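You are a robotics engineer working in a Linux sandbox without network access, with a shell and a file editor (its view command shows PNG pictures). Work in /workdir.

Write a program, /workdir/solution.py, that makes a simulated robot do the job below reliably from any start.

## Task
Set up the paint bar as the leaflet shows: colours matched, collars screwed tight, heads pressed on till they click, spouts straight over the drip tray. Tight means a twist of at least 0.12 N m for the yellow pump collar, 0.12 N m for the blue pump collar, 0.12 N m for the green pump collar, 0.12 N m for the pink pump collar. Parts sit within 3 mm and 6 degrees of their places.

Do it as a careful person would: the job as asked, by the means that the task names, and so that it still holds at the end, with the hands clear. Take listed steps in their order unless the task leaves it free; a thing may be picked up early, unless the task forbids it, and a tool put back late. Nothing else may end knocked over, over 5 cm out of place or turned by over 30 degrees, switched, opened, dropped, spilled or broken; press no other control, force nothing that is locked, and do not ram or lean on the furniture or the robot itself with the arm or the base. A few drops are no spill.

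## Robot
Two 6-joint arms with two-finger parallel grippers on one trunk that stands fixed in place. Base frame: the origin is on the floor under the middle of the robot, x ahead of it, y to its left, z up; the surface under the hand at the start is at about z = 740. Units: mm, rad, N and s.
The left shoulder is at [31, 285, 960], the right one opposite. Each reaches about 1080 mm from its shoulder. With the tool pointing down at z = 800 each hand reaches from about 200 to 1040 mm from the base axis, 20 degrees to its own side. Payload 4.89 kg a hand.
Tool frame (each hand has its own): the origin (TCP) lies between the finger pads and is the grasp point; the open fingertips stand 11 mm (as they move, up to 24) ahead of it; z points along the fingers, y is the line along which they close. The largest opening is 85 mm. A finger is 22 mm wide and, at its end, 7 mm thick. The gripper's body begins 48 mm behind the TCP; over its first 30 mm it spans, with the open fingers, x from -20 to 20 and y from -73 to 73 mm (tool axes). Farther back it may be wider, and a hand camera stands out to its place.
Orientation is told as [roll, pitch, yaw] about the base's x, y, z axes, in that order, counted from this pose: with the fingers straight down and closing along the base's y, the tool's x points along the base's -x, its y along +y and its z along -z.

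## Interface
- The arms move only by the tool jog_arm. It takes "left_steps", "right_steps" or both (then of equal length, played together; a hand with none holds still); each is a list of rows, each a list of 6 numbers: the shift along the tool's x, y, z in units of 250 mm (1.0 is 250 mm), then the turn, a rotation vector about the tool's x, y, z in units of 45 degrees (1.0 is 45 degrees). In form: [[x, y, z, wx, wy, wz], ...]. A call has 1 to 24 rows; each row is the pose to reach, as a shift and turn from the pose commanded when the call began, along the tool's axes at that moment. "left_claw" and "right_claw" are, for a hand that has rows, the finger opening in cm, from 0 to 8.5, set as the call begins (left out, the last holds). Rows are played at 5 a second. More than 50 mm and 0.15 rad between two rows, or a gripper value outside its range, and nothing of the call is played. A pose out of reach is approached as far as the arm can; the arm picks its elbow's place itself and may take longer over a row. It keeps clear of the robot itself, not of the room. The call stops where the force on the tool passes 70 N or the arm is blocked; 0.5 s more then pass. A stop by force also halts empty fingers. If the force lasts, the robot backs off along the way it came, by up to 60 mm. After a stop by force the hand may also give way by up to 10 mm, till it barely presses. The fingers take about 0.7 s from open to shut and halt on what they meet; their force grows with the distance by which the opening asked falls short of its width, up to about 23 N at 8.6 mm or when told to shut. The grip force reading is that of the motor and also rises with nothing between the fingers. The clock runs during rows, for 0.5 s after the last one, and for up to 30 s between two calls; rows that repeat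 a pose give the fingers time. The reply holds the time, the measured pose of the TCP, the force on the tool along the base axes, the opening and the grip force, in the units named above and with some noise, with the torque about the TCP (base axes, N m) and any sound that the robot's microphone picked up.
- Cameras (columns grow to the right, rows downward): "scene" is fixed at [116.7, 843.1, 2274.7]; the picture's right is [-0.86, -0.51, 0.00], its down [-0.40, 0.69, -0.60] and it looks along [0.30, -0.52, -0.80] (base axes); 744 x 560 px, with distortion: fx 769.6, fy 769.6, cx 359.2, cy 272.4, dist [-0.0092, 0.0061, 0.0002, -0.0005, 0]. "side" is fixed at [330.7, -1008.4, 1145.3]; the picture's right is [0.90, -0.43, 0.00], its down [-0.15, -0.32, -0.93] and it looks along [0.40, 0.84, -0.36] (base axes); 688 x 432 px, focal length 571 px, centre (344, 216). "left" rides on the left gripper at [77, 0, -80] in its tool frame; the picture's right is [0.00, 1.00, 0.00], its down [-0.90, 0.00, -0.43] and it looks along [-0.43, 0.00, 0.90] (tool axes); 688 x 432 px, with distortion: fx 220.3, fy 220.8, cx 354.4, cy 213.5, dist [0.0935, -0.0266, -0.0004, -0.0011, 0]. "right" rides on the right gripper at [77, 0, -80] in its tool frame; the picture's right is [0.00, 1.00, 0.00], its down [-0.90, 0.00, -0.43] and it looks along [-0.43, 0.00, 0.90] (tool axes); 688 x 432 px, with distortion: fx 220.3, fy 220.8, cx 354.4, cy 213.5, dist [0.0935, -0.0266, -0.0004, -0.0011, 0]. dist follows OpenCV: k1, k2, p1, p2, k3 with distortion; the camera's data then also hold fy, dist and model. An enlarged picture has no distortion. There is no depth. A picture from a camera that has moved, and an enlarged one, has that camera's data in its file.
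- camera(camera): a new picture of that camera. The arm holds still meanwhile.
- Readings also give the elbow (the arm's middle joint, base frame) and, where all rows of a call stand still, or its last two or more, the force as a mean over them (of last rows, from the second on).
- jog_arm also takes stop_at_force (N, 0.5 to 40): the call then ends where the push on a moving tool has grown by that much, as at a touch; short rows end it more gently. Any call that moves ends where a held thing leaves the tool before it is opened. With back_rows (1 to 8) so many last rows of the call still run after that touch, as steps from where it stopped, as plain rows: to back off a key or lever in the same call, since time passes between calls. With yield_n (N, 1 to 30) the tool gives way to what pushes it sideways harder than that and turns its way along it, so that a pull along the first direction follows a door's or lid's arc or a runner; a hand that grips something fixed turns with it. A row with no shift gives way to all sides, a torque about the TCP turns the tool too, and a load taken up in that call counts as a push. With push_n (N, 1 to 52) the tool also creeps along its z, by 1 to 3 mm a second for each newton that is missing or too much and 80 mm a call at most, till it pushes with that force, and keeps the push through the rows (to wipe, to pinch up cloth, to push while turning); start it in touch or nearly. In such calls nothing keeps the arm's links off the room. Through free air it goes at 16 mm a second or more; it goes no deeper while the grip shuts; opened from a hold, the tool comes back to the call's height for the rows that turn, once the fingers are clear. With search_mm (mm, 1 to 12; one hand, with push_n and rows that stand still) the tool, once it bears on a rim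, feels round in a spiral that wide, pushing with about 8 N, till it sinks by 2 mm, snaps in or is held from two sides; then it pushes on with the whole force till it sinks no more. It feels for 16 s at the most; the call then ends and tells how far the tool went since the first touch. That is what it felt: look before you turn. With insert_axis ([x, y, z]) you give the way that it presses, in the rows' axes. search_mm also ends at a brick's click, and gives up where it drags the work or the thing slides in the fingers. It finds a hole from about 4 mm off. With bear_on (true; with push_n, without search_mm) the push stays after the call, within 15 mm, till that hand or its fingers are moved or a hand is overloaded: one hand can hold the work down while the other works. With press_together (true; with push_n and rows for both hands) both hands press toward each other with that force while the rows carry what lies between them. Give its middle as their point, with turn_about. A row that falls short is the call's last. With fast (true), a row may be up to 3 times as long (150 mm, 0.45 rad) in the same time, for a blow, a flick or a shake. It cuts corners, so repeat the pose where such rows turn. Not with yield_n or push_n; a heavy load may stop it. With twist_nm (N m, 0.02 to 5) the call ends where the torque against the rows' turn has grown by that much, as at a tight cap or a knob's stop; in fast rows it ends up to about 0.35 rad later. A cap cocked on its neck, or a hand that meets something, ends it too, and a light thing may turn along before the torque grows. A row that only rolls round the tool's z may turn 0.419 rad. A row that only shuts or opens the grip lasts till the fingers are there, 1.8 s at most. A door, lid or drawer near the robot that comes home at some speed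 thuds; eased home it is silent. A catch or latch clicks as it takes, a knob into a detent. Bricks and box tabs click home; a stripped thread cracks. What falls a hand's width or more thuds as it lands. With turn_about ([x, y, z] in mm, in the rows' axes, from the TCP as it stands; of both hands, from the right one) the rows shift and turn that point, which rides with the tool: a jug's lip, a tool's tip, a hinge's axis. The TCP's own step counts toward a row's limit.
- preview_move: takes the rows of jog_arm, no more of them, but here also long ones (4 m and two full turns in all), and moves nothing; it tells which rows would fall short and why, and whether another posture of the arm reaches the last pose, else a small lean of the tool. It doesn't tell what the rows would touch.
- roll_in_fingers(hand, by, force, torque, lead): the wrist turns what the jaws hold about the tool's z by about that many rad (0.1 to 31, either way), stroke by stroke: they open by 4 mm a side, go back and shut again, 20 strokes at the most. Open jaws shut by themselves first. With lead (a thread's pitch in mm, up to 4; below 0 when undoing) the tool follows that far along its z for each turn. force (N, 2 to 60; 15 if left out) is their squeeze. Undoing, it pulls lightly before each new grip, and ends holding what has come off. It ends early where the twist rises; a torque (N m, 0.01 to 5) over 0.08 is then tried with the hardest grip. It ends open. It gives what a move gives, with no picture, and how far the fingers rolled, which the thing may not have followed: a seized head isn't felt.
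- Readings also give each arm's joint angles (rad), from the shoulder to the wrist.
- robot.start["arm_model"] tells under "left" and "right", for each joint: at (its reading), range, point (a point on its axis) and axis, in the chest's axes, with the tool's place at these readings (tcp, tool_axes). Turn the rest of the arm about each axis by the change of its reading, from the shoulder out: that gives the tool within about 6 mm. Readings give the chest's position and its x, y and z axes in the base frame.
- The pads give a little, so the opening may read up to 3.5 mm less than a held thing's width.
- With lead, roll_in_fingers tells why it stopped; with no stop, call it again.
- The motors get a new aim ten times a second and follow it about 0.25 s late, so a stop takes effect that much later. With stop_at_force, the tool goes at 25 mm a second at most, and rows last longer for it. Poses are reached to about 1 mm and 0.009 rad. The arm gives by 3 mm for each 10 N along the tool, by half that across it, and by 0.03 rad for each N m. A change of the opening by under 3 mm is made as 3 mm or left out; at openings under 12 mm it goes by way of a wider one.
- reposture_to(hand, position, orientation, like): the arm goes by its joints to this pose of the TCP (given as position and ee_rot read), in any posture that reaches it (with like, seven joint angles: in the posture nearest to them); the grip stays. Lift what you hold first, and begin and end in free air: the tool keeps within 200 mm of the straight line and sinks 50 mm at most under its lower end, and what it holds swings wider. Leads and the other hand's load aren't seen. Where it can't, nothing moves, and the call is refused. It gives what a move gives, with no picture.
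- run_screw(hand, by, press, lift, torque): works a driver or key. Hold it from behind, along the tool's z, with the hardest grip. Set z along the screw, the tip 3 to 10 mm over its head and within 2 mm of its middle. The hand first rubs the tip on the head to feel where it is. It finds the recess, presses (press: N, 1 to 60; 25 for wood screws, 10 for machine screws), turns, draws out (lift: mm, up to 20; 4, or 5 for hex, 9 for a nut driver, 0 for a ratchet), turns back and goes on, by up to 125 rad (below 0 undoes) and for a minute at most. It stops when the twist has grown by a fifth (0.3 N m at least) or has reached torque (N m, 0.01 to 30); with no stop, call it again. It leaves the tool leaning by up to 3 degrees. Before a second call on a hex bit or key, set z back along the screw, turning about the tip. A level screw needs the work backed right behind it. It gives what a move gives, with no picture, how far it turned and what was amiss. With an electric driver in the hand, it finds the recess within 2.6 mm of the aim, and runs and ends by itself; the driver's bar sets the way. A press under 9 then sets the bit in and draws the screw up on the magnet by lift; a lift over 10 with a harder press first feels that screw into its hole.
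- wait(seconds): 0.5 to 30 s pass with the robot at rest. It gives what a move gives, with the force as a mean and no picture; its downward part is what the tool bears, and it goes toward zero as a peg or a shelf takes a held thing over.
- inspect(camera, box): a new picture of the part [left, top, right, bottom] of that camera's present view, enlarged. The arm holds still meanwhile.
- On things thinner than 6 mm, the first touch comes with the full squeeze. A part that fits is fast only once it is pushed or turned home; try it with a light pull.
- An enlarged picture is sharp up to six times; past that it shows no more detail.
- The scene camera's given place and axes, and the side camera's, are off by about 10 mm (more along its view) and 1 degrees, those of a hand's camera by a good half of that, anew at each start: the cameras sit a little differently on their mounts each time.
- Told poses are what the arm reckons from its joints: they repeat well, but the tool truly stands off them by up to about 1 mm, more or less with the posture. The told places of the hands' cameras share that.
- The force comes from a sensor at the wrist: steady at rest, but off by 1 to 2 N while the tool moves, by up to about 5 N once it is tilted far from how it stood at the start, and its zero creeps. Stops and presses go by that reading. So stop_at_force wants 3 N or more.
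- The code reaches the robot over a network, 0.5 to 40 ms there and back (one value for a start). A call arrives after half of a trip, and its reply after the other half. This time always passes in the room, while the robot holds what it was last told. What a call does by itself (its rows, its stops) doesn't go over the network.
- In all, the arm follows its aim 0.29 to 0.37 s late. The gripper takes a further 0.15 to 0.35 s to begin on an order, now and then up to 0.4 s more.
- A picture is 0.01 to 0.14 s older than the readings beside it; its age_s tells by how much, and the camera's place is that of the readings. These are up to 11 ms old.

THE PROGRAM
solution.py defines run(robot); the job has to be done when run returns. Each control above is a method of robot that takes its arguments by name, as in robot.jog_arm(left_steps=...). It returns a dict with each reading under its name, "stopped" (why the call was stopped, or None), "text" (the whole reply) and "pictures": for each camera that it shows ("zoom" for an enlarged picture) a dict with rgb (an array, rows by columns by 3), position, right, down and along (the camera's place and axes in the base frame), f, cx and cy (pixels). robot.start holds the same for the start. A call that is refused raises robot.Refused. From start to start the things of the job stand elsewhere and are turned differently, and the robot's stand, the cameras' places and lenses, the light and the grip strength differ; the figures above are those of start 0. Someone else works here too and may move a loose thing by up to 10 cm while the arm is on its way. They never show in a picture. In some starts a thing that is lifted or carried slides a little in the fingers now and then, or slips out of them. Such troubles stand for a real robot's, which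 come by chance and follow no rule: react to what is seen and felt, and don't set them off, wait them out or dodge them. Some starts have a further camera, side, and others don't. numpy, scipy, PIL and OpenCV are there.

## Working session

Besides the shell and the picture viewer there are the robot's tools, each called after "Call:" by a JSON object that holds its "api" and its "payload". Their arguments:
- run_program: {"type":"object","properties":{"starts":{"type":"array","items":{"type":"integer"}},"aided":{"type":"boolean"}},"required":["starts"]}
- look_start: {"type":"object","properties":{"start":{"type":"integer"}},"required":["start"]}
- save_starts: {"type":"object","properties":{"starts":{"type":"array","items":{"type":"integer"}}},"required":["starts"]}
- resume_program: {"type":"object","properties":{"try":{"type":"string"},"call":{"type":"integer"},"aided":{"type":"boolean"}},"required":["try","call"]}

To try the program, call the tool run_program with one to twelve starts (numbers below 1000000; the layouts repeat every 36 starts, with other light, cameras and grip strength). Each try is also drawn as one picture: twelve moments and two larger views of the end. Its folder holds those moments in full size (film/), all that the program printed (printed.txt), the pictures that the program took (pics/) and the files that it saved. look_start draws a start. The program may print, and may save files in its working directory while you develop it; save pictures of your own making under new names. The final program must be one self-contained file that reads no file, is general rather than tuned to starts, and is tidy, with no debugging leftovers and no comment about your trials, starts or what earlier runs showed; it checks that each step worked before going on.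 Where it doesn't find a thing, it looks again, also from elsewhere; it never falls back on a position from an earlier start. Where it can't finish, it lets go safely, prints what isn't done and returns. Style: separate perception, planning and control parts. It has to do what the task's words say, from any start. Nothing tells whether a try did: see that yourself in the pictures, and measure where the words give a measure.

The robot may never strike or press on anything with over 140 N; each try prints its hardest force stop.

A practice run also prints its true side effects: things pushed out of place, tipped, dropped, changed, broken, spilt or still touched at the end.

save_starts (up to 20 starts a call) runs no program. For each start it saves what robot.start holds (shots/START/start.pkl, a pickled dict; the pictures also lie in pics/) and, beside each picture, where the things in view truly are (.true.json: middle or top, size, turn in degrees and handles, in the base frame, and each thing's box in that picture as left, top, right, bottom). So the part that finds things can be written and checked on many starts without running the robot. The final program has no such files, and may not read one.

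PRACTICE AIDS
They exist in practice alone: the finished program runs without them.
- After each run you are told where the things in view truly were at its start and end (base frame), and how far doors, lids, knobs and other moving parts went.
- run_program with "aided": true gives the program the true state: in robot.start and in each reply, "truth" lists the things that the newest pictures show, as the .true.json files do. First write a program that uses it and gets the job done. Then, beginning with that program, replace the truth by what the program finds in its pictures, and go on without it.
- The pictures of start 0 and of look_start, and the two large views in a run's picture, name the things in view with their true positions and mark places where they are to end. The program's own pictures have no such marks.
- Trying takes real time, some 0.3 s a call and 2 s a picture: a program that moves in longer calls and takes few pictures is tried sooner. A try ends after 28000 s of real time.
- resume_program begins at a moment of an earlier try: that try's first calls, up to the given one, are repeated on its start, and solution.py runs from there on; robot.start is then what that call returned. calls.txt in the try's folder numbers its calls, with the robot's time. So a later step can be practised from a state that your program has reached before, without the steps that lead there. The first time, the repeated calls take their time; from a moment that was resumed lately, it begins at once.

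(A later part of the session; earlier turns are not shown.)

```bash
cd /workdir && wc -l src/*.py && cat src/10_models.py
```

```text
  257 src/10_models.py
  584 src/20_perception.py
  419 src/30_planning.py
  107 src/40_control.py
  454 src/50_job.py
 1821 total
"""Sets up the paint bar: bottles, pump collars, drip tray and pump heads, in the leaflet's order.

Parts of this file: shapes, perception, planning, control, and the job that uses them.
Lengths are in mm. A pose is a 4 x 4 matrix, in the base frame unless something else is said.
"""
from collections import namedtuple
from functools import lru_cache, partial
from itertools import product

import cv2
import numpy as np
from numpy.linalg import inv, norm
from scipy.ndimage import gaussian_filter1d
from scipy.optimize import linear_sum_assignment
from scipy.spatial.transform import Rotation

TABLE = 740.0
COLOURS = ("yellow", "blue", "green", "pink")


class Trouble(Exception):
    """A step did not go as it should."""


# ======================================================================================
# Shapes: poses, convex pieces, and the things and the gripper built from them
# ======================================================================================

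EYE = np.eye(4)
UP = np.array([0.0, 0.0, 1.0])
DOWNWARD = np.diag([-1.0, 1.0, -1.0, 1.0])


def frame(position=(0, 0, 0), rotvec=(0, 0, 0)):
    """Pose, or stack of poses, from position and rotation vector."""
    position, rotvec = np.broadcast_arrays(np.asarray(position, float), np.asarray(rotvec, float))
    pose = np.tile(EYE, position.shape[:-1] + (1, 1))
    turned = Rotation.from_rotvec(rotvec.reshape(-1, 3).copy()).as_matrix()
    pose[..., :3, :3] = turned.reshape(position.shape + (3,))
    pose[..., :3, 3] = position
    return pose


def shift(x=0.0, y=0.0, z=0.0):
    return frame(np.stack(np.broadcast_arrays(x, y, z), -1))


def turn(axis, degrees):
    return frame(rotvec=np.radians(degrees)[..., None] * np.eye(3)["xyz".index(axis)])


def twist_of(pose):
    """Position and rotation vector of a pose, as six numbers."""
    return np.r_[pose[:3, 3], Rotation.from_matrix(pose[:3, :3]).as_rotvec()]


def carry(pose, points):
    return points @ pose[..., :3, :3].swapaxes(-1, -2) + pose[..., None, :3, 3]


def unit(vectors):
    return vectors / np.maximum(norm(vectors, axis=-1, keepdims=True), 1e-9)


def angle_between(first, second):
    return np.degrees(np.arccos(np.clip((unit(first) * unit(second)).sum(-1), -1, 1)))


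def along(start, end):
    """Pose at start whose z axis points at end and whose x axis stays nearest to x."""
    direction = unit(np.subtract(end, start, dtype=float))
    axis = np.cross(UP, direction) if abs(direction[2]) < 0.9999 else np.array([1.0, 0, 0])
    return frame(start, unit(axis) * np.radians(angle_between(UP, direction)))


def outline(half_x, half_y, radius, z, x=0.0, y=0.0):
    """Points round a level rectangle with rounded corners."""
    arc = np.linspace(0, np.pi / 2, 13 if radius else 1)
    quarters = [np.c_[x + sx * (half_x - radius) + radius * np.cos(arc + k * np.pi / 2),
                      y + sy * (half_y - radius) + radius * np.sin(arc + k * np.pi / 2),
                      np.full(len(arc), z)]
                for k, (sx, sy) in enumerate(((1, 1), (-1, 1), (-1, -1), (1, -1)))]
    return np.concatenate(quarters)


def lathe(*profile):
    return np.concatenate([outline(radius, radius, radius, z) for radius, z in profile])


def block(xs, ys, zs):
    return np.array(list(product(xs, ys, zs)), float)


FACETS = np.array([(np.cos(a), np.sin(a), 0) for a in np.arange(16) * np.pi / 8]
                  + [(0, 0, 1), (0, 0, -1)])


class Piece:
    """Convex solid: its corners, the planes that bound it and points spread over its skin."""

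    def __init__(self, corners, look=None, place=EYE, spacing=5.0):
        reach = (corners @ FACETS.T).max(0)
        normals = FACETS @ place[:3, :3].T
        self.look = look
        self.corners = carry(place, corners)
        self.planes = np.c_[normals, -reach - normals @ place[:3, 3]]
        low, high = corners.min(0), corners.max(0)
        grid = block(*[np.linspace(a, b, int(np.ceil((b - a) / spacing)) + 1)
                       for a, b in zip(low, high)])
        grid = grid[((grid == low) | (grid == high)).any(1)]
        axis = np.c_[np.tile((low + high)[:2] / 2, (len(grid), 1)), grid[:, 2]]
        excess = ((grid - axis) @ FACETS[:16].T / (reach[:16] - axis @ FACETS[:16].T)).max(1)
        self.skin = carry(place, axis + (grid - axis) / np.maximum(excess, 1)[:, None])


def bar(start, end, half_x, half_y, radius=0.0, look=None, spacing=5.0):
    length = norm(np.subtract(end, start))
    corners = np.r_[outline(half_x, half_y, radius, 0), outline(half_x, half_y, radius, length)]
    return Piece(corners, look, along(start, end), spacing)


class Shape:
    """Solid pieces, with the outlines and flat rims that show in a picture."""

    def __init__(self, solids, outlines=None, rims=()):
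        self.solids = solids
        self.outlines = solids if outlines is None else outlines
        self.rims = rims
        self.planes = np.array([piece.planes for piece in solids])
        self.skin = np.concatenate([piece.skin for piece in solids])
        self.low, self.high = self.skin.min(0), self.skin.max(0)
        self.box = block(*zip(self.low, self.high))


POCKET_X, POCKET_YS, POCKET_FLOOR = 32.0, (-117.0, -39.0, 39.0, 117.0), 8.0
RECESS_X, RECESS_FLOOR = -36.1, 8.7
COLLAR_SEAT, THREAD_START, THREAD_LEAD = 95.0, 102.0, 3.0
HEAD_SEAT, HEAD_HEIGHT, STEM_TOP = 18.5, 20.5, 30.0

STAND = Shape(
    [Piece(block(xs, ys, zs), spacing=20) for xs, ys, zs in (
        ((-70, 70), (-165, 165), (0, POCKET_FLOOR)),
        ((-70, -60.2), (-165, 165), (0, 16)), ((-12, -2), (-165, 165), (0, 16)),
        ((-70, -2), (-165, -143.3), (0, 16)), ((-70, -2), (143.3, 165), (0, 16)),
        ((-2, 8.4), (-165, 165), (0, 36)), ((55.6, 70), (-165, 165), (0, 36)),
        *(((-2, 70), (max(y - 15.4, -165), min(y + 15.4, 165)), (0, 36)) for y in range(-156, 157, 78)))],
    outlines=[Piece(block((-2, 70), (-165, 165), (0, 36)), "wood"),
              Piece(block((-70, -2), (-165, 165), (0, 16)), "wood")],
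    rims=[outline(23.6, 23.6, 0, 36, POCKET_X, y) for y in POCKET_YS]
    + [outline(24.1, 143.3, 0, 16, RECESS_X)])
LABELS = [[block((59, 70), (y - 18, y + 18), (36,)), block((-2,), (y - 18, y + 18), (18, 34)),
           block((-70,), (y - 18, y + 18), (1, 15))] for y in POCKET_YS]
HOLDER = Shape(
    [Piece(block((-36, 36), (-125, 125), (0, 8)), "dark", spacing=12),
     Piece(block((-24, 24), (-125, 125), (72, 80)), "dark", spacing=12),
     Piece(block((-24, 24), (-122, -113.5), (8, 72)), "dark", spacing=12),
     Piece(block((-24, 24), (113.5, 122), (8, 72)), "dark", spacing=12)])
LEAFLET_FACE = bar((-95, 0, 1), (29, 0, 264), 2, 210, look="white", spacing=30)
LEAFLET = Shape([LEAFLET_FACE, Piece(block((-20, 97), (-190, 190), (0, 150)), spacing=60)],
                [LEAFLET_FACE])
BOTTLE = Shape(
    [Piece(np.concatenate([outline(19 + 4 * np.cos(a), 19 + 4 * np.cos(a), 4 * np.cos(a), z)
                           for a in (0, 0.5, 1.0, 1.5)
                           for z in (4 - 4 * np.sin(a), 80 + 4 * np.sin(a))]), "paint", spacing=8),
     Piece(lathe((12, 84), (12, 97.5), (10.9, 99)))],
    rims=[lathe((7.8, 99))])
PUMP = Shape(
    [Piece(lathe((16.5, -10), (16.5, 8.8), (15.3, 10)), "paint"),
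     Piece(lathe((2, -80), (2.8, -79.2), (2.8, -18)), spacing=4),
     Piece(lathe((4.5, 10), (4.5, 29), (3.5, STEM_TOP))),
     Piece(lathe((3.3, -18), (6.5, -15), (6.5, -10)))])
HEAD = Shape(
    [Piece(lathe((12, 0), (12.7, 16), (12.7, 18), (11, HEAD_HEIGHT)), "paint"),
     bar((11, 0, 15), (56, 0, 14), 3.4, 3.4, 3.4, "paint"),
     bar((56, 0, 4.6), (54, 0, 15), 3.1, 3.1, 3.1, "paint")])
TRAY = Shape(
    [Piece(block(xs, ys, zs), spacing=10) for xs, ys, zs in (
        ((-23, -21), (-140, 140), (0, 20)), ((21, 23), (-140, 140), (0, 20)),
        ((-21, 21), (-142, -140), (0, 20)), ((-21, 21), (140, 142), (0, 20)),
        ((-21, 21), (-140, 140), (0, 2)))],
    outlines=[], rims=[outline(22, 141.4, 4, 20)])
# The wall behind the leaflet and what stands on the neighbouring tables, seen from the stand.
ROOM = Shape([Piece(block(xs, ys, (0, top)), spacing=2000) for xs, ys, top in (
    ((420, 600), (-900, 900), 1500), ((-200, 420), (740, 900), 280), ((-200, 420), (-900, -760), 280))], [])
SHAPES = {"stand": STAND, "holder": HOLDER, "leaflet": LEAFLET, "bottle": BOTTLE,
          "pump": PUMP, "head": HEAD, "tray": TRAY, "room": ROOM}


def tip_ahead(gap):
    """How far the fingertips stand ahead of the TCP at this opening."""
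    return np.sqrt(57.15 ** 2 - (gap / 2 - 5) ** 2) - 32.5


@lru_cache(maxsize=None)
def gripper(gap):
    """The gripper in its tool frame; its outlines are the pieces that its own camera sees."""
    half, tip, seen = gap / 2, tip_ahead(gap), []
    for s in (1, -1):
        knuckle = (0, s * (54 + gap * 0.11), -80 - gap * 0.1)
        seen += [Piece(block((-11, 11), (s * half, s * (half + 7)), (tip - 37.5, tip))),
                 Piece(block((-9, 9), (s * (half + 7), s * (half + 14)), (tip - 44, tip - 6)), spacing=7),
                 bar((0, s * (half + 4), tip - 47), (0, s * (half + 31), tip - 50), 13.5, 8, spacing=10),
                 bar((0, s * (half + 24), tip - 48), knuckle, 13.5, 8, spacing=12),
                 bar((0, s * (half + 7), tip - 42), (0, s * 13, -75), 19.5, 6, spacing=13)]
    seen.append(Piece(block((-18, 18), (-30, 30), (-85, -60)), spacing=30))
    unseen = [Piece(block((-20, 20), (-24, 24), (-80, -48)), spacing=14),
              Piece(lathe((39, -80), (39, -150)), spacing=16),
              Piece(block((60, 100), (-16, 16), (-112, -72)), spacing=11),
              Piece(block((38, 60), (-8, 8), (-122, -95)), spacing=16),
              Piece(block((-52, -28), (-16, 16), (-118, -80)), spacing=13)]
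    return Shape(seen + unseen, seen)


class Body:
    """A thing of the room, with the pose at which it was last seen or put."""

    def __init__(self, kind, colour=None, pose=None):
        self.kind, self.colour, self.shape = kind, colour, SHAPES[kind]
        self.name = f"{colour} {kind}" if colour else kind
        self.pose = pose
        self.failed_grasps = []

    @property
    def pose(self):
        return self._pose

    @pose.setter
    def pose(self, pose):
        self._pose = pose
        if pose is not None:
            box = carry(pose, self.shape.box).astype(np.float32)
            self.low, self.high = box.min(0), box.max(0)
            self.planes = (self.shape.planes @ inv(pose)).astype(np.float32)

    def look_of(self, piece):
        """The look of one of its pieces, or of its rims if none is given."""
        if piece is None:
            return "shiny" if self.kind == "tray" else None
        return self.colour if piece.look == "paint" else piece.look

    def at(self, pose):
        return Body(self.kind, self.colour, pose)


def distances(points, bodies, cap):
    """For each set in a stack of point sets, the least distance to the bodies, up to cap."""
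    flat = np.ascontiguousarray(points.reshape(-1, 3).T, np.float32)
    least = np.full(flat.shape[1], cap, np.float32)
    low, high = flat.min(1) - cap, flat.max(1) + cap
    for body in bodies:
        if (body.low > high).any() or (body.high < low).any():
            continue
        near = np.flatnonzero(((flat > body.low[:, None] - cap) & (flat < body.high[:, None] + cap)).all(0))
        if len(near):
            gaps = body.planes[..., :3] @ flat[:, near] + body.planes[..., 3:]
            least[near] = np.minimum(least[near], gaps.max(1).min(0))
    return least.reshape(len(points), -1).min(1)
```

```bash
cd /workdir && cat src/20_perception.py
```

```text
# ======================================================================================
# Perception: pictures, a coarse search by colour, and a fine fit of outlines to edges
# ======================================================================================

LOOKS = (None, "shiny", "table", "white", "wood", "dark") + COLOURS
HUES = {"yellow": (39, 64, 0.56), "blue": (200, 245, 0.33), "green": (80, 160, 0.27),
        "pink": (-45, 11, 0.2), "wood": (20, 48, 0.24)}
TOLD_MOUNT = frame((77, 0, -80)) @ turn("y", -25.49) @ turn("z", 90)


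class Camera:
    """What has been learnt about one hand's camera: its colour cast and its true mounting."""

    def __init__(self, picture):
        self.lens = {key: picture.get(key) for key in ("f", "fy", "cx", "cy", "dist")}
        self.size = picture["rgb"].shape[1::-1]
        self.correction = EYE
        pixels = picture["rgb"].reshape(-1, 3)[::7].astype(float)
        top = pixels.max(1)
        grey = np.median(pixels[(np.ptp(pixels, axis=1) < 0.3 * top) & (top > 60) & (top < 200)], 0)
        self.gains = (grey.mean() / grey).astype(np.float32)

    def box_round(self, tool, points):
        """The part of the picture, in its proportions, in which these points show."""
        local = carry(inv(tool @ TOLD_MOUNT @ self.correction), points)
        flat = np.clip(local[:, :2] / np.maximum(local[:, 2:], 20), -1.6, 1.6)
        k1, k2 = (0, 0) if self.lens["dist"] is None else self.lens["dist"][:2]
        square = np.minimum((flat ** 2).sum(1, keepdims=True), 2.5)
        pixels = flat * (1 + k1 * square + k2 * square ** 2) * self.lens["f"]
        pixels = np.clip(pixels + (self.lens["cx"], self.lens["cy"]), 0, self.size)
        size = np.array(self.size) * np.clip((np.ptp(pixels, axis=0) / self.size).max(), 0.2, 1)
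        corner = np.clip((pixels.min(0) + pixels.max(0) - size) / 2, 0, self.size - size)
        return [int(v) for v in np.r_[corner, corner + size]]


class View:
    """One picture of a hand's camera, without distortion, with its pixels sorted by look."""

    def __init__(self, camera, picture, tool, gap):
        self.camera, self.tool, self.fingers = camera, tool, gripper(round(gap))
        self.f = picture["f"]
        self.matrix = np.array([[self.f, 0, picture["cx"]], [0, self.f, picture["cy"]], [0, 0, 1]])
        rgb = picture["rgb"]
        if picture.get("dist") is not None:
            lens = self.matrix.copy()
            lens[1, 1] = picture["fy"]
            rgb = cv2.undistort(rgb, lens, np.array(picture["dist"]), None, self.matrix)
        left, _, right = np.linalg.svd(np.c_[picture["right"], picture["down"], picture["along"]])
        self.told = frame(picture["position"])
        self.told[:3, :3] = left @ right
        self.rgb = rgb
        self.zoom = self.f / camera.lens["f"]
        self.open = (cv2.erode(rgb.max(2), np.ones((5, 5))) > 0) & ~self.covered(
            [carry(tool, piece.corners) for piece in self.fingers.outlines], 2)
        self.looks = self.sort_pixels()

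    @property
    def pose(self):
        return self.told @ self.camera.correction

    def project(self, points):
        """Pixels and depths of points."""
        local = carry(inv(self.pose), points)
        return local @ self.matrix[:2].T / np.maximum(local[..., 2:], 1), local[..., 2]

    def covered(self, clouds, margin):
        """Mask of the pixels within margin of the outlines of these convex point sets."""
        mask = np.zeros(self.rgb.shape[:2], np.uint8)
        for cloud in clouds:
            pixels, depths = self.project(cloud)
            if depths.max() > 10:
                hull = cv2.convexHull(np.clip(pixels, -20000, 20000).round().astype(np.int32))
                cv2.fillConvexPoly(mask, hull, 1)
        return cv2.dilate(mask, np.ones((2 * int(margin) + 1,) * 2, np.uint8)) > 0

    def sort_pixels(self):
        balanced = cv2.GaussianBlur(self.rgb.astype(np.float32), (0, 0), 0.6) * self.camera.gains / 255
        hue, saturation, value = cv2.split(cv2.cvtColor(balanced, cv2.COLOR_RGB2HSV))
        hue = np.where(hue > 290, hue - 360, hue)
        grey = (saturation < 0.2) & (value > 0.17)
        level = np.median(value[grey & self.open]) if (grey & self.open).mean() > 0.05 else 0.5
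        width = 2 * int(7 * self.zoom) + 1
        ground = cv2.morphologyEx(value, cv2.MORPH_OPEN, np.ones((width, width), np.uint8))
        brown = (hue > 5) & (hue < 38) & (saturation > 0.22) & (value > 0.07)
        masks = {"table": grey & self.open,
                 "white": self.open & (saturation < 0.22) & (value > 0.4) & (value > 0.8 * level)
                 & ((value > 1.3 * ground) | (value > min(1.45 * level, 0.8)))}
        for look in ("wood",) + COLOURS:
            low, high, least = HUES[look]
            masks[look] = (hue > low) & (hue < high) & (saturation > least) & (value > 0.12)
        masks["pink"] &= value > 0.62 * level
        masks["dark"] = brown & (value < 0.9 * level) & (hue < 29) & ~masks["pink"]
        looks = np.zeros(value.shape, np.uint8)
        for look, mask in masks.items():
            looks[mask] = LOOKS.index(look)
        return looks

    def evidence(self, look, known):
        """Per pixel: +1 where this look shows and no known thing explains it, less on bare table."""
        clouds = []
        for body in known:
            if body.kind == "stand" and look in COLOURS:
                clouds += [carry(body.pose, patch) for patches in LABELS for patch in patches]
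            elif (look == body.colour or body.kind == "leaflet" or look == "shiny" and body.kind != "stand"
                  or look == "white" and body.kind in ("bottle", "pump")
                  or look == "dark" and body.kind == "stand"):
                clouds += [carry(body.pose, piece.corners) for piece in body.shape.outlines]
        free = ~self.covered(clouds, 2 * self.zoom)
        bare = self.looks == LOOKS.index("table")
        if look == "shiny":
            shade = np.log(cv2.GaussianBlur(self.rgb.min(2).astype(np.float32), (0, 0), 0.7 * self.zoom) + 20)
            kernel = np.ones((2 * int(2.5 * self.zoom) + 1,) * 2, np.uint8)
            ridge = cv2.morphologyEx(shade, cv2.MORPH_TOPHAT, kernel) * (self.looks <= LOOKS.index("white"))
            ridge = cv2.dilate(ridge * self.open, np.ones((2 * int(self.zoom) + 1,) * 2, np.uint8))
            return ((np.clip(ridge / 0.12, 0, 1.3) - 0.3) * (free & self.open)).astype(np.float32)
        shows = (self.looks == LOOKS.index(look)) & free
        return shows - np.float32(0.5 if look == "white" else 1.5) * bare

    def warp(self, image, origin, step, counts, height):
        """The image as it falls on a grid in the level plane of origin at this height."""
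        local = inv(self.pose) @ origin
        mapping = self.matrix @ np.c_[local[:3, :2] * step, local[:3, 3] + local[:3, 2] * height]
        flat = cv2.warpPerspective(image, mapping, counts, flags=cv2.INTER_LINEAR | cv2.WARP_INVERSE_MAP)
        depth = mapping[2, 0] * np.arange(counts[0]) + mapping[2, 1] * np.arange(counts[1])[:, None]
        return flat * (depth > 20 - mapping[2, 2])


def ring(radius, z, count=8):
    angles = np.arange(count) * 2 * np.pi / count
    return np.c_[radius * np.cos(angles), radius * np.sin(angles), np.full(count, z)]


def fence(half_x, half_y, z, count):
    ys, xs = np.linspace(-half_y, half_y, count), np.linspace(-half_x, half_x, 5)[1:-1]
    return np.r_[block((half_x, -half_x), ys, (z,)), block(xs, (half_y, -half_y), (z,))]


# Points of each thing, in groups of (look, weight, points). The very first point is its anchor;
# a group of negative weight lies just outside the thing.
MARKS = {
    "stand": [("wood", 1, np.r_[[(-6, 0, 12)], fence(66, 161, 4, 7), block((2, 66), (-161, 0, 161), (32,))]),
              ("wood", -0.4, fence(86, 181, 4, 7))],
    "holder": [("dark", 1, np.r_[[(0, 0, 76)], fence(20, 121, 76, 7), fence(32, 121, 4, 7)]),
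               ("dark", -0.4, fence(44, 141, 76, 7))],
    "leaflet": [("white", 1, np.r_[[(-88, 0, 16)], block((-88,), np.linspace(-202, 202, 12), (16,)),
                                   block((-59,), (-202, 202), (80,)), block((-29,), (-202, 202), (144,))]),
                ("white", -0.4, np.r_[block((-112,), np.linspace(-200, 200, 7), (0,)),
                                      block((-88,), (-226, 226), (16,)), block((-59,), (-226, 226), (80,))])],
    "bottle": [("paint", 1, np.r_[[(0, 0, 12)], block((-20, 20), (-20, 20), (4, 28, 56, 80)), ring(20, 4, 4)]),
               ("white", 0.15, ring(9, 96, 4))],
    "pump": [("paint", 1, np.r_[[(0, 0, 0)], ring(14, -7), ring(14, 7)]),
             ("white", 0.8, block((0,), (0,), (-76, -68, -60, -52, -44, -36, -28, 22, 27)))],
    "head": [("paint", 1, np.r_[[(0, 0, 12)], ring(9.5, 4, 6), ring(9.5, 16, 6),
                                block(np.linspace(20, 54, 7), (0,), (14,))])],
    "tray": [("shiny", 1, np.r_[[(22, 0, 20)], fence(22, 141, 20, 12)]), ("shiny", -0.3, fence(36, 154, 0, 12))],
}


def search(body, views, known, origin, half_size, stances, step=4.0, keep=3):
    """The best few poses of body among the stances, slid about in the level plane of origin."""
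    looks = [body.colour if look == "paint" else look for look, _, _ in MARKS[body.kind]]
    cells = [np.round(carry(stances, points) / step).astype(int) for _, _, points in MARKS[body.kind]]
    anchors, every = cells[0][:, 0], np.concatenate(cells, 1)
    pad = np.abs(every - anchors[:, None])[..., :2].max() + 1
    counts = tuple(int(v) for v in 2 * np.array(half_size) // step + 2 * pad)
    corner = origin @ shift(*(-step * (np.array(counts) // 2)))
    levels = np.unique(every[..., 2])
    volumes = {}
    for look in set(looks):
        images = [view.evidence(look, known) for view in views]
        volumes[look] = np.array([sum(view.warp(image, corner, step, counts, level * step)
                                      for view, image in zip(views, images)) for level in levels])
    offsets = [(np.searchsorted(levels, group[..., 2]) * counts[1] + group[..., 1] - anchors[:, 1:2])
               * counts[0] + group[..., 0] - anchors[:, :1] for group in cells]
    found = []
    for level in np.unique(anchors[:, 2]):
        inner = volumes[looks[0]][np.searchsorted(levels, level), pad:-pad, pad:-pad]
        best = np.argsort(-inner, axis=None)[:4000]
        rows, columns = np.array(np.unravel_index(best[inner.flat[best] > 0.3], inner.shape)) + pad
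        seeds, chosen = rows * counts[0] + columns, np.flatnonzero(anchors[:, 2] == level)
        for batch in np.array_split(chosen, 1 + len(chosen) * len(seeds) // 20000) if len(seeds) else ():
            scores = sum(weight * volumes[look].ravel()[seeds[:, None] + offset[batch, None]].mean(-1)
                         for look, (_, weight, _), offset in zip(looks, MARKS[body.kind], offsets))
            for k, score, i in zip(batch, scores.max(1), scores.argmax(1)):
                found.append((score, (np.array([columns[i], rows[i]]) - anchors[k, :2]) * step, k))
    poses = []
    for score, slide, k in sorted(found, key=lambda entry: -entry[0])[:400]:
        pose = corner @ shift(*slide) @ stances[k]
        if score > 0 and all(mismatch(body, pose, other) > 25 for other in poses):
            poses.append(pose)
            if len(poses) == keep:
                break
    return poses


SYMMETRIES = {"bottle": turn("z", np.arange(0, 360, 90)), "pump": turn("z", np.arange(0, 360, 15)),
              "tray": turn("z", [0, 180]), "holder": turn("z", [0, 180])}


def mismatch(body, first, second):
    """The largest distance between the same corners of body at two poses."""
    twins = carry(second @ SYMMETRIES.get(body.kind, EYE[None]), body.shape.box)
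    return norm(twins - carry(first, body.shape.box), axis=-1).max(-1).min()


def hidden(eye, points, planes, margin):
    """Which points have one of these convex solids, grown by margin, between them and the eye."""
    near = planes[..., :3] @ eye + planes[..., 3] - margin
    far = np.tensordot(points, planes[..., :3], (1, 2)) + planes[..., 3] - margin
    crossing = near / np.where(near == far, 1e-9, near - far)
    enter = np.where(far <= near, crossing, 0).max(-1)
    leave = np.where(far > near, crossing, 1).min(-1)
    return (np.maximum(enter, 0) < np.minimum(leave, 1)).any(-1)


Trace = namedtuple("Trace", "points pixels normals depths looks")


def trace(view, body, others, with_rims):
    """Points of the body's outline that this view should show, with their outward normals."""
    shape, eye = body.shape, carry(inv(body.pose), view.pose[:3, 3])[0]
    parts = [(piece.corners, piece) for piece in shape.outlines]
    parts += [(rim, None) for rim in shape.rims if not parts or with_rims and eye[2] > rim[0, 2] + 20]
    points, tangents, looks = [], [], []
    for corners, piece in parts:
        local = carry(inv(along(eye, corners.mean(0))), corners)
        flat = (local[:, :2] / np.maximum(local[:, 2:], 5)).astype(np.float32)
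        loop = corners[cv2.convexHull(flat, returnPoints=False)[:, 0]]
        sides = np.roll(loop, -1, 0) - loop
        ends = np.cumsum(norm(sides, axis=1))
        pitch = max(3 * norm(corners.mean(0) - eye) / view.f, ends[-1] / 160)
        stations = np.arange(pitch / 2, ends[-1], pitch)
        k = np.searchsorted(ends, stations)
        spots = loop[k] + sides[k] - unit(sides[k]) * (ends[k] - stations)[:, None]
        own = [other.planes for other in shape.outlines if other is not piece]
        seen = ~hidden(eye, spots, np.array(own), -0.3 if piece is None else 0.3) if own else k >= 0
        points.append(spots[seen])
        tangents.append(unit(sides[k])[seen])
        looks += [LOOKS.index(body.look_of(piece))] * seen.sum()
    points, tangents, looks = np.concatenate(points), np.concatenate(tangents), np.array(looks, int)
    world = carry(body.pose, points)
    pixels, depths = view.project(world)
    ahead = unit(view.project(carry(body.pose, points + 0.1 * tangents))[0] - pixels)
    seen = (depths > 20) & ((pixels > 5) & (pixels < np.array(view.rgb.shape[1::-1]) - 6)).all(1)
    shades = [(view.tool, view.fingers.planes[:len(view.fingers.outlines)], view.fingers)]
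    for pose, planes, solid in shades + [(other.pose, other.shape.planes, other.shape) for other in others]:
        local, source = carry(inv(pose), world[seen]), carry(inv(pose), view.pose[:3, 3])[0]
        near = ~((np.maximum(local, source) < solid.low - 2) | (np.minimum(local, source) > solid.high + 2)).any(1)
        if near.any():
            seen[np.flatnonzero(seen)[near]] = ~hidden(source, local[near], planes, 1.0)
    normals = np.c_[ahead[:, 1], -ahead[:, 0]]
    return Trace(points[seen], pixels[seen], normals[seen], depths[seen], looks[seen])


def find_edges(view, line, radius):
    """How far out along each normal the picture has an edge, in pixels, and what that edge is worth.

    An edge at which the expected look ends is worth 1, any other less, and no edge nothing."""
    reach = np.maximum(radius * view.f / line.depths, 1.5)
< truncated lines 262-297 >
...TTLED = (6, 6, 3, 0.15, 0.15, 0.15)
UNMOVED = (0.6, 0.6, 0.3, 0.002, 0.002, 0.004)
JUST_PUT = (2, 2, 3, 0.04, 0.04, 0.1)
PUT_LEVEL = (2, 2, 3, 0.01, 0.01, 0.02)
GRIPPED = (1.5, 0.6, 1.5, 0.01, 0.02, 0.01)
SLIPPED = (4, 0.8, 4, 0.015, 0.15, 0.015)
MOUNTING = (4, 4, 7, 0.012, 0.012, 0.012)
# Search radii of the rounds of a fit.
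COARSE, NEAR, FINE = (5, 3, 2, 1.2), (2, 1.2, 0.7), (5, 3, 1.6, 0.9, 0.6)


def fit(bodies, spread, views, scenery, radii=COARSE, axes=EYE, camera=None):
    """Moves the bodies as one, and the camera's mounting if one is given, till outlines lie on edges."""
    prior = bodies[0].pose
    stiffness = np.zeros((12, 12))
    stiffness[:6, :6] = np.kron(np.eye(2), axes[:3, :3].T) / np.array(spread)[:, None]
    stiffness[6:, 6:] = np.diag(1 / np.array(MOUNTING))
    for radius in radii:
        matches = []
        for view, body, line in traces(bodies, views, scenery, radius <= 3):
            offsets, worth = find_edges(view, line, radius)
            trust = worth * min(1, np.sqrt(60 / max(worth.sum(), 1)))
            matches.append((view, body, line, line.pixels + line.normals * offsets[:, None], trust))
        for _ in range(4):
            centre = bodies[0].pose[:3, 3]
            strayed = np.r_[centre - prior[:3, 3], twist_of(bodies[0].pose @ inv(prior))[3:],
                            twist_of(camera.correction if camera else EYE)]
            rows, errors = [stiffness], [stiffness @ strayed]
            for view, body, line, targets, trust in matches:
                world, eye = carry(body.pose, line.points), view.pose
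                pixels, depths = view.project(world)
                error = ((pixels - targets) * line.normals).sum(1)
                slope = np.c_[line.normals * view.f, -((pixels - view.matrix[:2, 2]) * line.normals).sum(1)]
                slope /= depths[:, None]
                pull = slope @ eye[:3, :3].T
                mounting = -np.c_[slope, np.cross(carry(inv(eye), world), slope)] * (view.camera is camera)
                weight = trust / np.hypot(1, error / np.maximum(0.3 * radius * view.f / depths, 0.5))
                rows.append(np.c_[pull, np.cross(world - centre, pull), mounting] * weight[:, None])
                errors.append(error * weight)
            rows, errors = np.concatenate(rows), np.concatenate(errors)
            move, rotvec, *remount = -np.linalg.solve(rows.T @ rows, rows.T @ errors).reshape(4, 3)
            for body in bodies:
                body.pose = frame(centre + move, rotvec) @ frame(-centre) @ body.pose
            if camera:
                camera.correction = camera.correction @ frame(*remount)


def agreement(bodies, views, scenery):
    """The share of the bodies' outlines, as far as they should show, that lies on edges."""
    hits, length = 0.0, 0.0
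    for view, _, line in traces(bodies, views, scenery, True):
        offsets, worth = find_edges(view, line, 2.5)
        hits += worth[np.abs(offsets) < np.maximum(0.9 * view.f / line.depths, 1.0)].sum()
        length += len(offsets)
    return hits / (length + 10)


def refine(bodies, start, spread, views, scenery, radii, axes=EYE):
    """Fits copies of the bodies, beginning with the first at start; gives the agreement and its pose."""
    trial = [body.at(start @ inv(bodies[0].pose) @ body.pose) for body in bodies]
    fit(trial, spread, views, scenery, radii, axes)
    return agreement(trial, views, scenery), trial[0].pose


def best_of(entries):
    """The entry with the highest first item."""
    return max(entries, key=lambda entry: entry[0])


def spun(poses, start, stop, step):
    """Each of these poses at a range of turns about the vertical."""
    return (turn("z", np.arange(start, stop, step))[:, None] @ np.array(poses)).reshape(-1, 4, 4)


# How each thing may lie on the table: first the usual ways, then those after a fall.
STANCES = {
    "stand": [spun([EYE], -80, 80, 3)],
    "holder": [spun([EYE], 0, 180, 3)],
    "leaflet": [spun([EYE], -45, 45, 3)],
    "tray": [spun([EYE], 0, 360, 1.5), spun([shift(z=z) for z in (8, 16)], 0, 360, 1.5)],
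    "bottle": [spun([EYE], 0, 90, 6),
               np.r_[spun([shift(z=z) for z in (8, 16, 36)], 0, 90, 6),
                     spun([shift(z=z) @ turn("y", lean) for z in (23, 35, 47, 59)
                           for lean in (60, 75, 90, 105)], 0, 360, 8)]],
    "pump": [spun([shift(z=z) @ turn("y", 88) for z in (16.5, 24.5)], 0, 360, 4),
             spun([shift(z=z) @ turn("y", lean) for z in range(16, 112, 4) for lean in range(0, 150, 8)
                   if -30 * np.cos(np.radians(lean)) < z > 80 * np.cos(np.radians(lean))], 0, 360, 8)],
    "head": [spun([EYE], 0, 360, 6),
             spun([shift(z=z) @ stance for z in (0, 8, 16, 36) for stance in
                   [EYE, shift(z=HEAD_HEIGHT) @ turn("x", 180)]
                   + [shift(z=12.5) @ turn("y", 10) @ turn("x", side) for side in (90, -90)]], 0, 360, 8)],
}
WORK_AREA = (shift(780, 0, TABLE), (440, 700))
SURE = {"stand": 0.45, "holder": 0.4, "leaflet": 0.3, "tray": 0.55, "bottle": 0.5, "pump": 0.45, "head": 0.5}


def misfit(body, others):
    """How far body hangs in the air, or how deep it lies in the table or in another thing."""
    skin = carry(body.pose, body.shape.skin)
    solid = [other for other in others if other.colour is None or other.colour != body.colour]
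    touching = min(distances(skin[None], others, 20)[0], skin[:, 2].min() - TABLE)
    return max(touching, -distances(skin[None], solid, 20)[0], TABLE - skin[:, 2].min())


def spread_of(body):
    """How freely a body at its present pose may have shifted and turned."""
    if body.kind == "pump":
        return LYING if body.pose[2, 3] < TABLE + 19 else UNSETTLED
    return RESTING if body.pose[2, 3] < TABLE + 3 and body.pose[2, 2] > 0.998 else UNSETTLED


def find(body, views, known, hints, origin, half_size):
    """Looks for body at the hinted poses and round origin; gives the best score and pose."""
    known = [other for other in known if other.name != body.name]
    radii = (14, 8, 5, 3) if body.kind == "leaflet" else COARSE

    def rated(start, handicap):
        trial = body.at(start)
        score, trial.pose = refine([trial], start, spread_of(trial), views, known, radii)
        return score - handicap - 0.03 * max(misfit(trial, known) - 2, 0), trial.pose

    tries = [(0.0, None)] + [rated(hint, 0) for hint in hints]
    for unusual, stances in enumerate(STANCES[body.kind]):
        if not unusual or best_of(tries)[0] < SURE[body.kind] + 0.2:
            tries += [rated(pose, 0.05 * unusual) for pose in search(body, views, known, origin, half_size, stances)]
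    return best_of(tries)


def calibrate(camera, stand, views):
    """Learns the camera's mounting from its views of the stand."""
    own = [view for view in views if view.camera is camera]
    fit([stand], RESTING, own, [], (16, 12, 9, 6, 4, 3, 2, 1.5, 1.2), camera=camera)
    return agreement([stand], own, [])


def levelled(pose):
    """The same pose of a round thing, rolled about its axis till its y axis is level."""
    axis = pose[:3, 2]
    if abs(axis[2]) > 0.99:
        return pose
    across, level = unit(np.cross(UP, axis)), pose.copy()
    level[:3, :3] = np.c_[np.cross(across, axis), across, axis]
    return level


class Scene:
    """Everything that is known about the things on the table."""

    def __init__(self):
        self.stand, self.tray, self.room = Body("stand"), Body("tray"), Body("room")
        self.leaflet, self.holder = Body("leaflet"), Body("holder")
        self.bottles, self.pumps, self.heads = (
            {colour: Body(kind, colour) for colour in COLOURS} for kind in ("bottle", "pump", "head"))
        self.parts = [*self.bottles.values(), *self.pumps.values(), *self.heads.values(), self.tray]
        self.pockets = {}
        self.seated = []

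    @property
    def known(self):
        bodies = [self.stand, self.room, self.leaflet, self.holder] + self.parts
        return [body for body in bodies if body.pose is not None]

    def others(self, body):
        return [other for other in self.known if other is not body]

    def put(self, body, pose):
        """Notes a new pose; what is seated in the stand goes with it."""
        if body is self.stand and body.pose is not None:
            for part in self.seated:
                part.pose = pose @ inv(body.pose) @ part.pose
        body.pose = levelled(pose) if body.kind == "pump" else pose

    def read_labels(self, views):
        """Gives each colour the pocket whose label shows it."""
        votes = np.zeros((len(LABELS), len(COLOURS)))
        for view, (k, patches) in product(views, enumerate(LABELS)):
            shown = view.looks[view.covered([carry(self.stand.pose, patches[0])], 0)]
            votes[k] += [(shown == LOOKS.index(colour)).sum() / (len(shown) + 10) for colour in COLOURS]
        self.pockets = {COLOURS[c]: k for k, c in zip(*linear_sum_assignment(-votes))}

    def group(self, body):
        """A body, with what moves when it does."""
        return [body] + (self.seated if body is self.stand else [])

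    def locate(self, body, views, within=None):
        """Searches for body, everywhere or within a distance of where it was; tells if it is found."""
        area = (shift(*body.pose[:2, 3], TABLE), (within, within)) if within else WORK_AREA
        hints = [] if body.pose is None else [body.pose]
        if hints and body in self.parts and self.base_of(body) in [self.stand] + self.seated:
            heights = {"pump": (0, 7, 13), "head": (0, 7.5), "tray": (0, 4)}.get(body.kind, (0,))
            hints += [shift(z=height) @ self.nearest_place(body) for height in heights]
        if hints and body is self.tray:
            hints += list(body.pose @ shift(y=np.array([-16, -8, 8, 16])))
        scenery = [other for other in self.known if other not in self.group(body)[1:]]
        score, pose = find(body, views, scenery, hints, *area)
        if score >= SURE[body.kind]:
            self.put(body, pose)
        return score >= SURE[body.kind]

    def confirm(self, body, view, spread=None):
        """Refines the pose of body from one view; gives the agreement, or 0 if it is not about there."""
        group = self.group(body)
        if body is self.stand or spread is UNMOVED:
            score, pose = refine(group, body.pose, UNMOVED, [view], self.known, NEAR)
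            if score < 0.7 and body is self.stand:
                moved, shifted = refine(group, body.pose, RESTING, [view], self.known, FINE)
                score, pose = (moved, shifted) if moved > max(score + 0.15, 0.55) else (score, pose)
        else:
            score, pose = refine(group, body.pose, spread or spread_of(body), [view], self.known, FINE)
        if score < SURE[body.kind] - 0.05:
            return 0.0
        self.put(body, pose)
        return score

    def follow_moves(self, view, besides):
        """Finds other loose things again that this view should show and does not; tells if any has moved."""
        moved = False
        for body in [self.stand, self.holder] + self.parts:
            if body.pose is None or body in self.seated or body is besides:
                continue
            group, before = self.group(body), body.pose
            shown = sum((line.depths < 400).sum() for _, _, line in traces(group, [view], self.known, False))
            if shown > 40 and agreement(group, [view], self.known) < 0.3 and not self.confirm(body, view):
                if self.locate(body, [view], 140) and agreement(group, [view], self.known) < SURE[body.kind] + 0.15:
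                    self.put(body, before)
            moved |= mismatch(body, before, body.pose) > 6
        return moved

    def in_hand(self, body, view, held):
        """The pose of a held body in the tool frame, given where it was; None if it is not seen."""
        def refined(slip, spread, radii):
            return refine([body], view.tool @ slip @ held, spread, [view], self.known, radii, view.tool)

        score, pose = refined(EYE, GRIPPED, NEAR)
        if score < 0.8:
            pads = held[:3, 3] * (1, 0, 1) if body.kind in ("pump", "head") else UP * 12
            slips = [frame(pads + (x, 0, z)) @ turn("y", angle) @ frame(-pads) for x, z, angle in
                     product((0, -10, 10), range(0, 41 if body.kind == "bottle" else 11, 10), (0, -20, 20))]
            better, slipped = best_of(refined(slip, SLIPPED, (8,) + FINE) for slip in slips)
            if better > max(score + 0.1, 0.55):
                score, pose = better, slipped
        return inv(view.tool) @ pose if score > 0.35 else None

    def base_of(self, part):
        """The body that this part is fitted to."""
        return {"pump": self.bottles, "head": self.pumps}.get(part.kind, {}).get(part.colour, self.stand)

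    def places(self, part):
        """The poses, all alike, at which a part belongs."""
        base = self.base_of(part).pose
        if part.kind == "bottle":
            seat = base @ shift(POCKET_X, POCKET_YS[self.pockets[part.colour]], POCKET_FLOOR)
        elif part.kind == "tray":
            seat = base @ shift(RECESS_X, 0, RECESS_FLOOR)
        else:
            seat = frame(carry(base, UP * (COLLAR_SEAT if part.kind == "pump" else HEAD_SEAT))[0])
            seat[:3, :3] = (self.stand.pose @ turn("z", 180))[:3, :3]
        return seat @ SYMMETRIES.get(part.kind, EYE[None])

    def nearest_place(self, part):
        places = self.places(part)
        return places[np.argmax((places[:, :3, :3] * part.pose[:3, :3]).sum((1, 2)))]

    def misplacement(self, part):
        """How far a part is beside its place and above it, in mm, and how it leans and is turned, in degrees."""
        error = twist_of(inv(self.nearest_place(part)) @ part.pose)
        lean = angle_between(part.pose[:3, 2], UP)
        return norm(error[:2]), error[2], lean, 0.0 if part.kind == "pump" else np.degrees(abs(error[5]))

    def note_seating(self, part):
        """Notes and tells whether a part stands at its place, so that it need not be carried again."""
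        base = self.base_of(part)
        limits = {"pump": (6, 17, 25, 180), "head": (4, 10.5, 15, 180)}.get(part.kind, (2.4, 2.6, 4, 4))
        seated = (base is self.stand or base in self.seated) and (np.abs(self.misplacement(part)) <= limits).all()
        self.seated = [other for other in self.seated if other is not part] + [part] * bool(seated)
        if seated and part.kind in ("bottle", "tray"):
            part.pose = self.nearest_place(part)
        return seated

    def when_finished(self):
        """The bodies as they will stand once the job is done."""
        future = Scene()
        future.pockets = self.pockets
        for name in ("stand", "room", "leaflet", "holder"):
            getattr(future, name).pose = getattr(self, name).pose
        for part in future.parts:
            part.pose = future.places(part)[0]
        return future.known
```

```bash
cd /workdir && sed -n 255,300p src/20_perception.py; cat src/40_control.py
```

```text
def find_edges(view, line, radius):
    """How far out along each normal the picture has an edge, in pixels, and what that edge is worth.

    An edge at which the expected look ends is worth 1, any other less, and no edge nothing."""
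    reach = np.maximum(radius * view.f / line.depths, 1.5)
    steps = np.arange(-np.ceil(reach.max()) - 4, np.ceil(reach.max()) + 4.1, 0.5)
    spots = (line.pixels[:, None] + line.normals[:, None] * steps[:, None]).astype(np.float32)
    sideways = (line.normals[:, None, ::-1] * (1, -1)).astype(np.float32)
    profile = sum(cv2.remap(view.rgb, spots + k * sideways, None, cv2.INTER_LINEAR, None,
                            cv2.BORDER_REPLICATE).astype(np.float32) for k in (-1, 0, 1)) / 3
    slope = 2 * norm(gaussian_filter1d(profile, 1.6, axis=1, order=1), axis=2)
    shiny = line.looks == LOOKS.index("shiny")
    width = max(1.6, 1.4 * view.f / line.depths.mean())
    slope[shiny] = -2 * width ** 2 * gaussian_filter1d(profile[shiny].mean(2), width, axis=1, order=2)
    alike = cv2.remap(view.looks, spots, None, cv2.INTER_NEAREST) == line.looks[:, None]
    inside = np.any([np.roll(alike, k, 1) for k in (2, 4, 6)], 0)
    outside = np.any([np.roll(~alike, -k, 1) for k in (2, 4, 6)], 0)
    worth = np.where((inside & outside) | (shiny | (line.looks == 0))[:, None], 1, 0.5 * (radius <= 3))
    worth *= (slope >= np.roll(slope, 1, 1)) & (slope > np.roll(slope, -1, 1)) & (slope > 2.5)
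    worth *= np.abs(steps) <= reach[:, None]
    k = np.argmax(worth * np.sqrt(np.abs(slope)) * np.exp(-0.5 * (steps / reach[:, None]) ** 2), 1)
    rows = np.arange(len(k))
    before, peak, after = slope[rows, k - 1], slope[rows, k], slope[rows, k + 1]
    bend = np.minimum(before - 2 * peak + after, -1e-6)
    return steps[k] + np.clip(0.25 * (before - after) / bend, -0.5, 0.5), worth[rows, k]


def traces(bodies, views, scenery, with_rims):
    """Yields view, body and trace for each of the bodies that shows in each of the views."""
    names = [body.name for body in bodies]
    present = bodies + [other for other in scenery if other.name not in names]
    for view, body in product(views, bodies):
        line = trace(view, body, [other for other in present if other is not body], with_rims)
        if len(line.points):
            yield view, body, line


# Spreads: how far a thing may be from where it is thought to be, as three shifts and three turns.
RESTING = (8, 8, 0.3, 0.002, 0.002, 0.15)
LYING = (5, 5, 1, 0.1, 0.1, 0.1)
UNSETTLED = (6, 6, 3, 0.15, 0.15, 0.15)
UNMOVED = (0.6, 0.6, 0.3, 0.002, 0.002, 0.004)
JUST_PUT = (2, 2, 3, 0.04, 0.04, 0.1)
PUT_LEVEL = (2, 2, 3, 0.01, 0.01, 0.02)


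# ======================================================================================
# Control: one hand's moves, grip, senses and camera
# ======================================================================================

ROW_UNITS = np.repeat([250.0, np.pi / 4], 3)
ROWS_PER_CALL = 20


class Hand:
    """Plays tool poses as rows, and keeps the pose last commanded and the last readings."""

    def __init__(self, robot, name):
        self.robot, self.name, self.reply = robot, name, robot.start
        self.arm = Arm(name, robot.start)
        self.camera = Camera(robot.start["pictures"][name])
        self.aim = self.tool
        self.sounds = ""

    def reading(self, key):
        return np.array(self.reply[f"{self.name}_{key}"], float)

    @property
    def tool(self):
        turned = Rotation.from_euler("xyz", self.reading("ee_rot"))
        return frame(self.reading("position"), turned.as_rotvec()) @ DOWNWARD

    @property
    def gap(self):
        return float(np.clip(self.reading("finger_gap"), 0, 85))

    def send(self, rows, gap=None, **guards):
        """One call of rows in mm and rad; tells whether it ran to its end.

        Rows count from the commanded pose, which is never told: it is tracked here, and drawn
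        toward the measured pose, which scatters round it."""
        if gap is not None:
            guards[f"{self.name}_claw"] = float(np.clip(gap, 0, 85)) / 10
        try:
            self.reply = self.robot.jog_arm(**{f"{self.name}_steps": (rows / ROW_UNITS).tolist()}, **guards)
        except self.robot.Refused as refusal:
            raise Trouble(f"a move was refused: {refusal}") from refusal
        self.sounds += "".join(line for line in self.reply["text"].splitlines() if line.startswith("heard"))
        self.aim = self.aim @ frame(rows[-1, :3], rows[-1, 3:])
        astray = twist_of(inv(self.aim) @ self.tool)
        lost = self.reply["stopped"] or "push_n" in guards or norm(astray[:3]) > 3 or norm(astray[3:]) > 0.03
        self.aim = self.tool if lost else self.aim @ frame(astray[:3] / 2, astray[3:] / 3)
        return not self.reply["stopped"]

    def play(self, tools, gap=None, **guards):
        """Goes through the tool poses; tells whether nothing stopped the hand."""
        for first in range(0, len(tools), ROWS_PER_CALL):
            rows = np.array([twist_of(inv(self.aim) @ tool) for tool in tools[first:first + ROWS_PER_CALL]])
            if not self.send(rows, gap, **guards):
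                return False
            if "push_n" not in guards and norm(self.tool[:3, 3] - tools[first + len(rows) - 1][:3, 3]) > 8:
                raise Trouble(f"the {self.name} hand fell short")
        return True

    def go(self, tool, step=25.0, **guards):
        """A short straight move."""
        way = twist_of(inv(self.aim) @ tool)
        count = int(max(norm(way[:3]) / step, norm(way[3:]) / 0.1)) + 1
        shares = np.arange(1, count + 1)[:, None] / count
        return self.play(self.aim @ frame(way[:3] * shares, way[3:] * shares), **guards)

    def lower(self, distance, force, step=4.0):
        """Goes straight down; tells whether something stopped the hand with this force."""
        return not self.go(shift(z=-distance) @ self.aim, step, stop_at_force=force)

    def feel_in(self, force, radius):
        """Feels round for the way down while bearing on a rim."""
        self.send(np.zeros((3, 6)), push_n=force, search_mm=radius, insert_axis=(-self.aim[2, :3]).tolist())

    def sweep(self, centre, degrees, step, lead=0.0, **guards):
        """Turns about the vertical through centre, rising by lead for each anticlockwise turn."""
        angles = np.linspace(0, degrees, min(int(abs(degrees) / step) + 2, 25))[1:]
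        tools = frame(centre) @ shift(z=lead * angles / 360) @ turn("z", angles) @ frame(-centre) @ self.aim
        return self.send(np.c_[(inv(self.aim) @ tools)[:, :3, 3], np.outer(np.radians(angles), self.aim[2, :3])],
                         **guards)

    def twist_about(self, centre):
        """The torque on the tool about the vertical through centre, in N m."""
        lever = (self.tool[:3, 3] - centre) / 1000
        return self.reading("ft_torque")[2] + np.cross(lever, self.reading("ft_force"))[2]

    def grip(self, gap):
        self.send(np.zeros((1, 6)), gap)
        for _ in range(2):
            if gap > 0 and abs(self.gap - gap) > 3.5:
                self.send(np.zeros((2, 6)))

    def holds(self, grasp):
        return max(grasp.width - 4.5, 1.5) < self.gap < grasp.width + 3

    def look(self, points=None):
        """A new view: the whole picture, or the part with these points enlarged."""
        if points is None:
            picture = self.robot.camera(camera=self.name)["pictures"][self.name]
        else:
            box = self.camera.box_round(self.tool, points)
            picture = self.robot.inspect(camera=self.name, box=box)["pictures"]["zoom"]
        return View(self.camera, picture, self.tool, self.gap)

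    def first_view(self):
        return View(self.camera, self.robot.start["pictures"][self.name], self.tool, self.gap)
```

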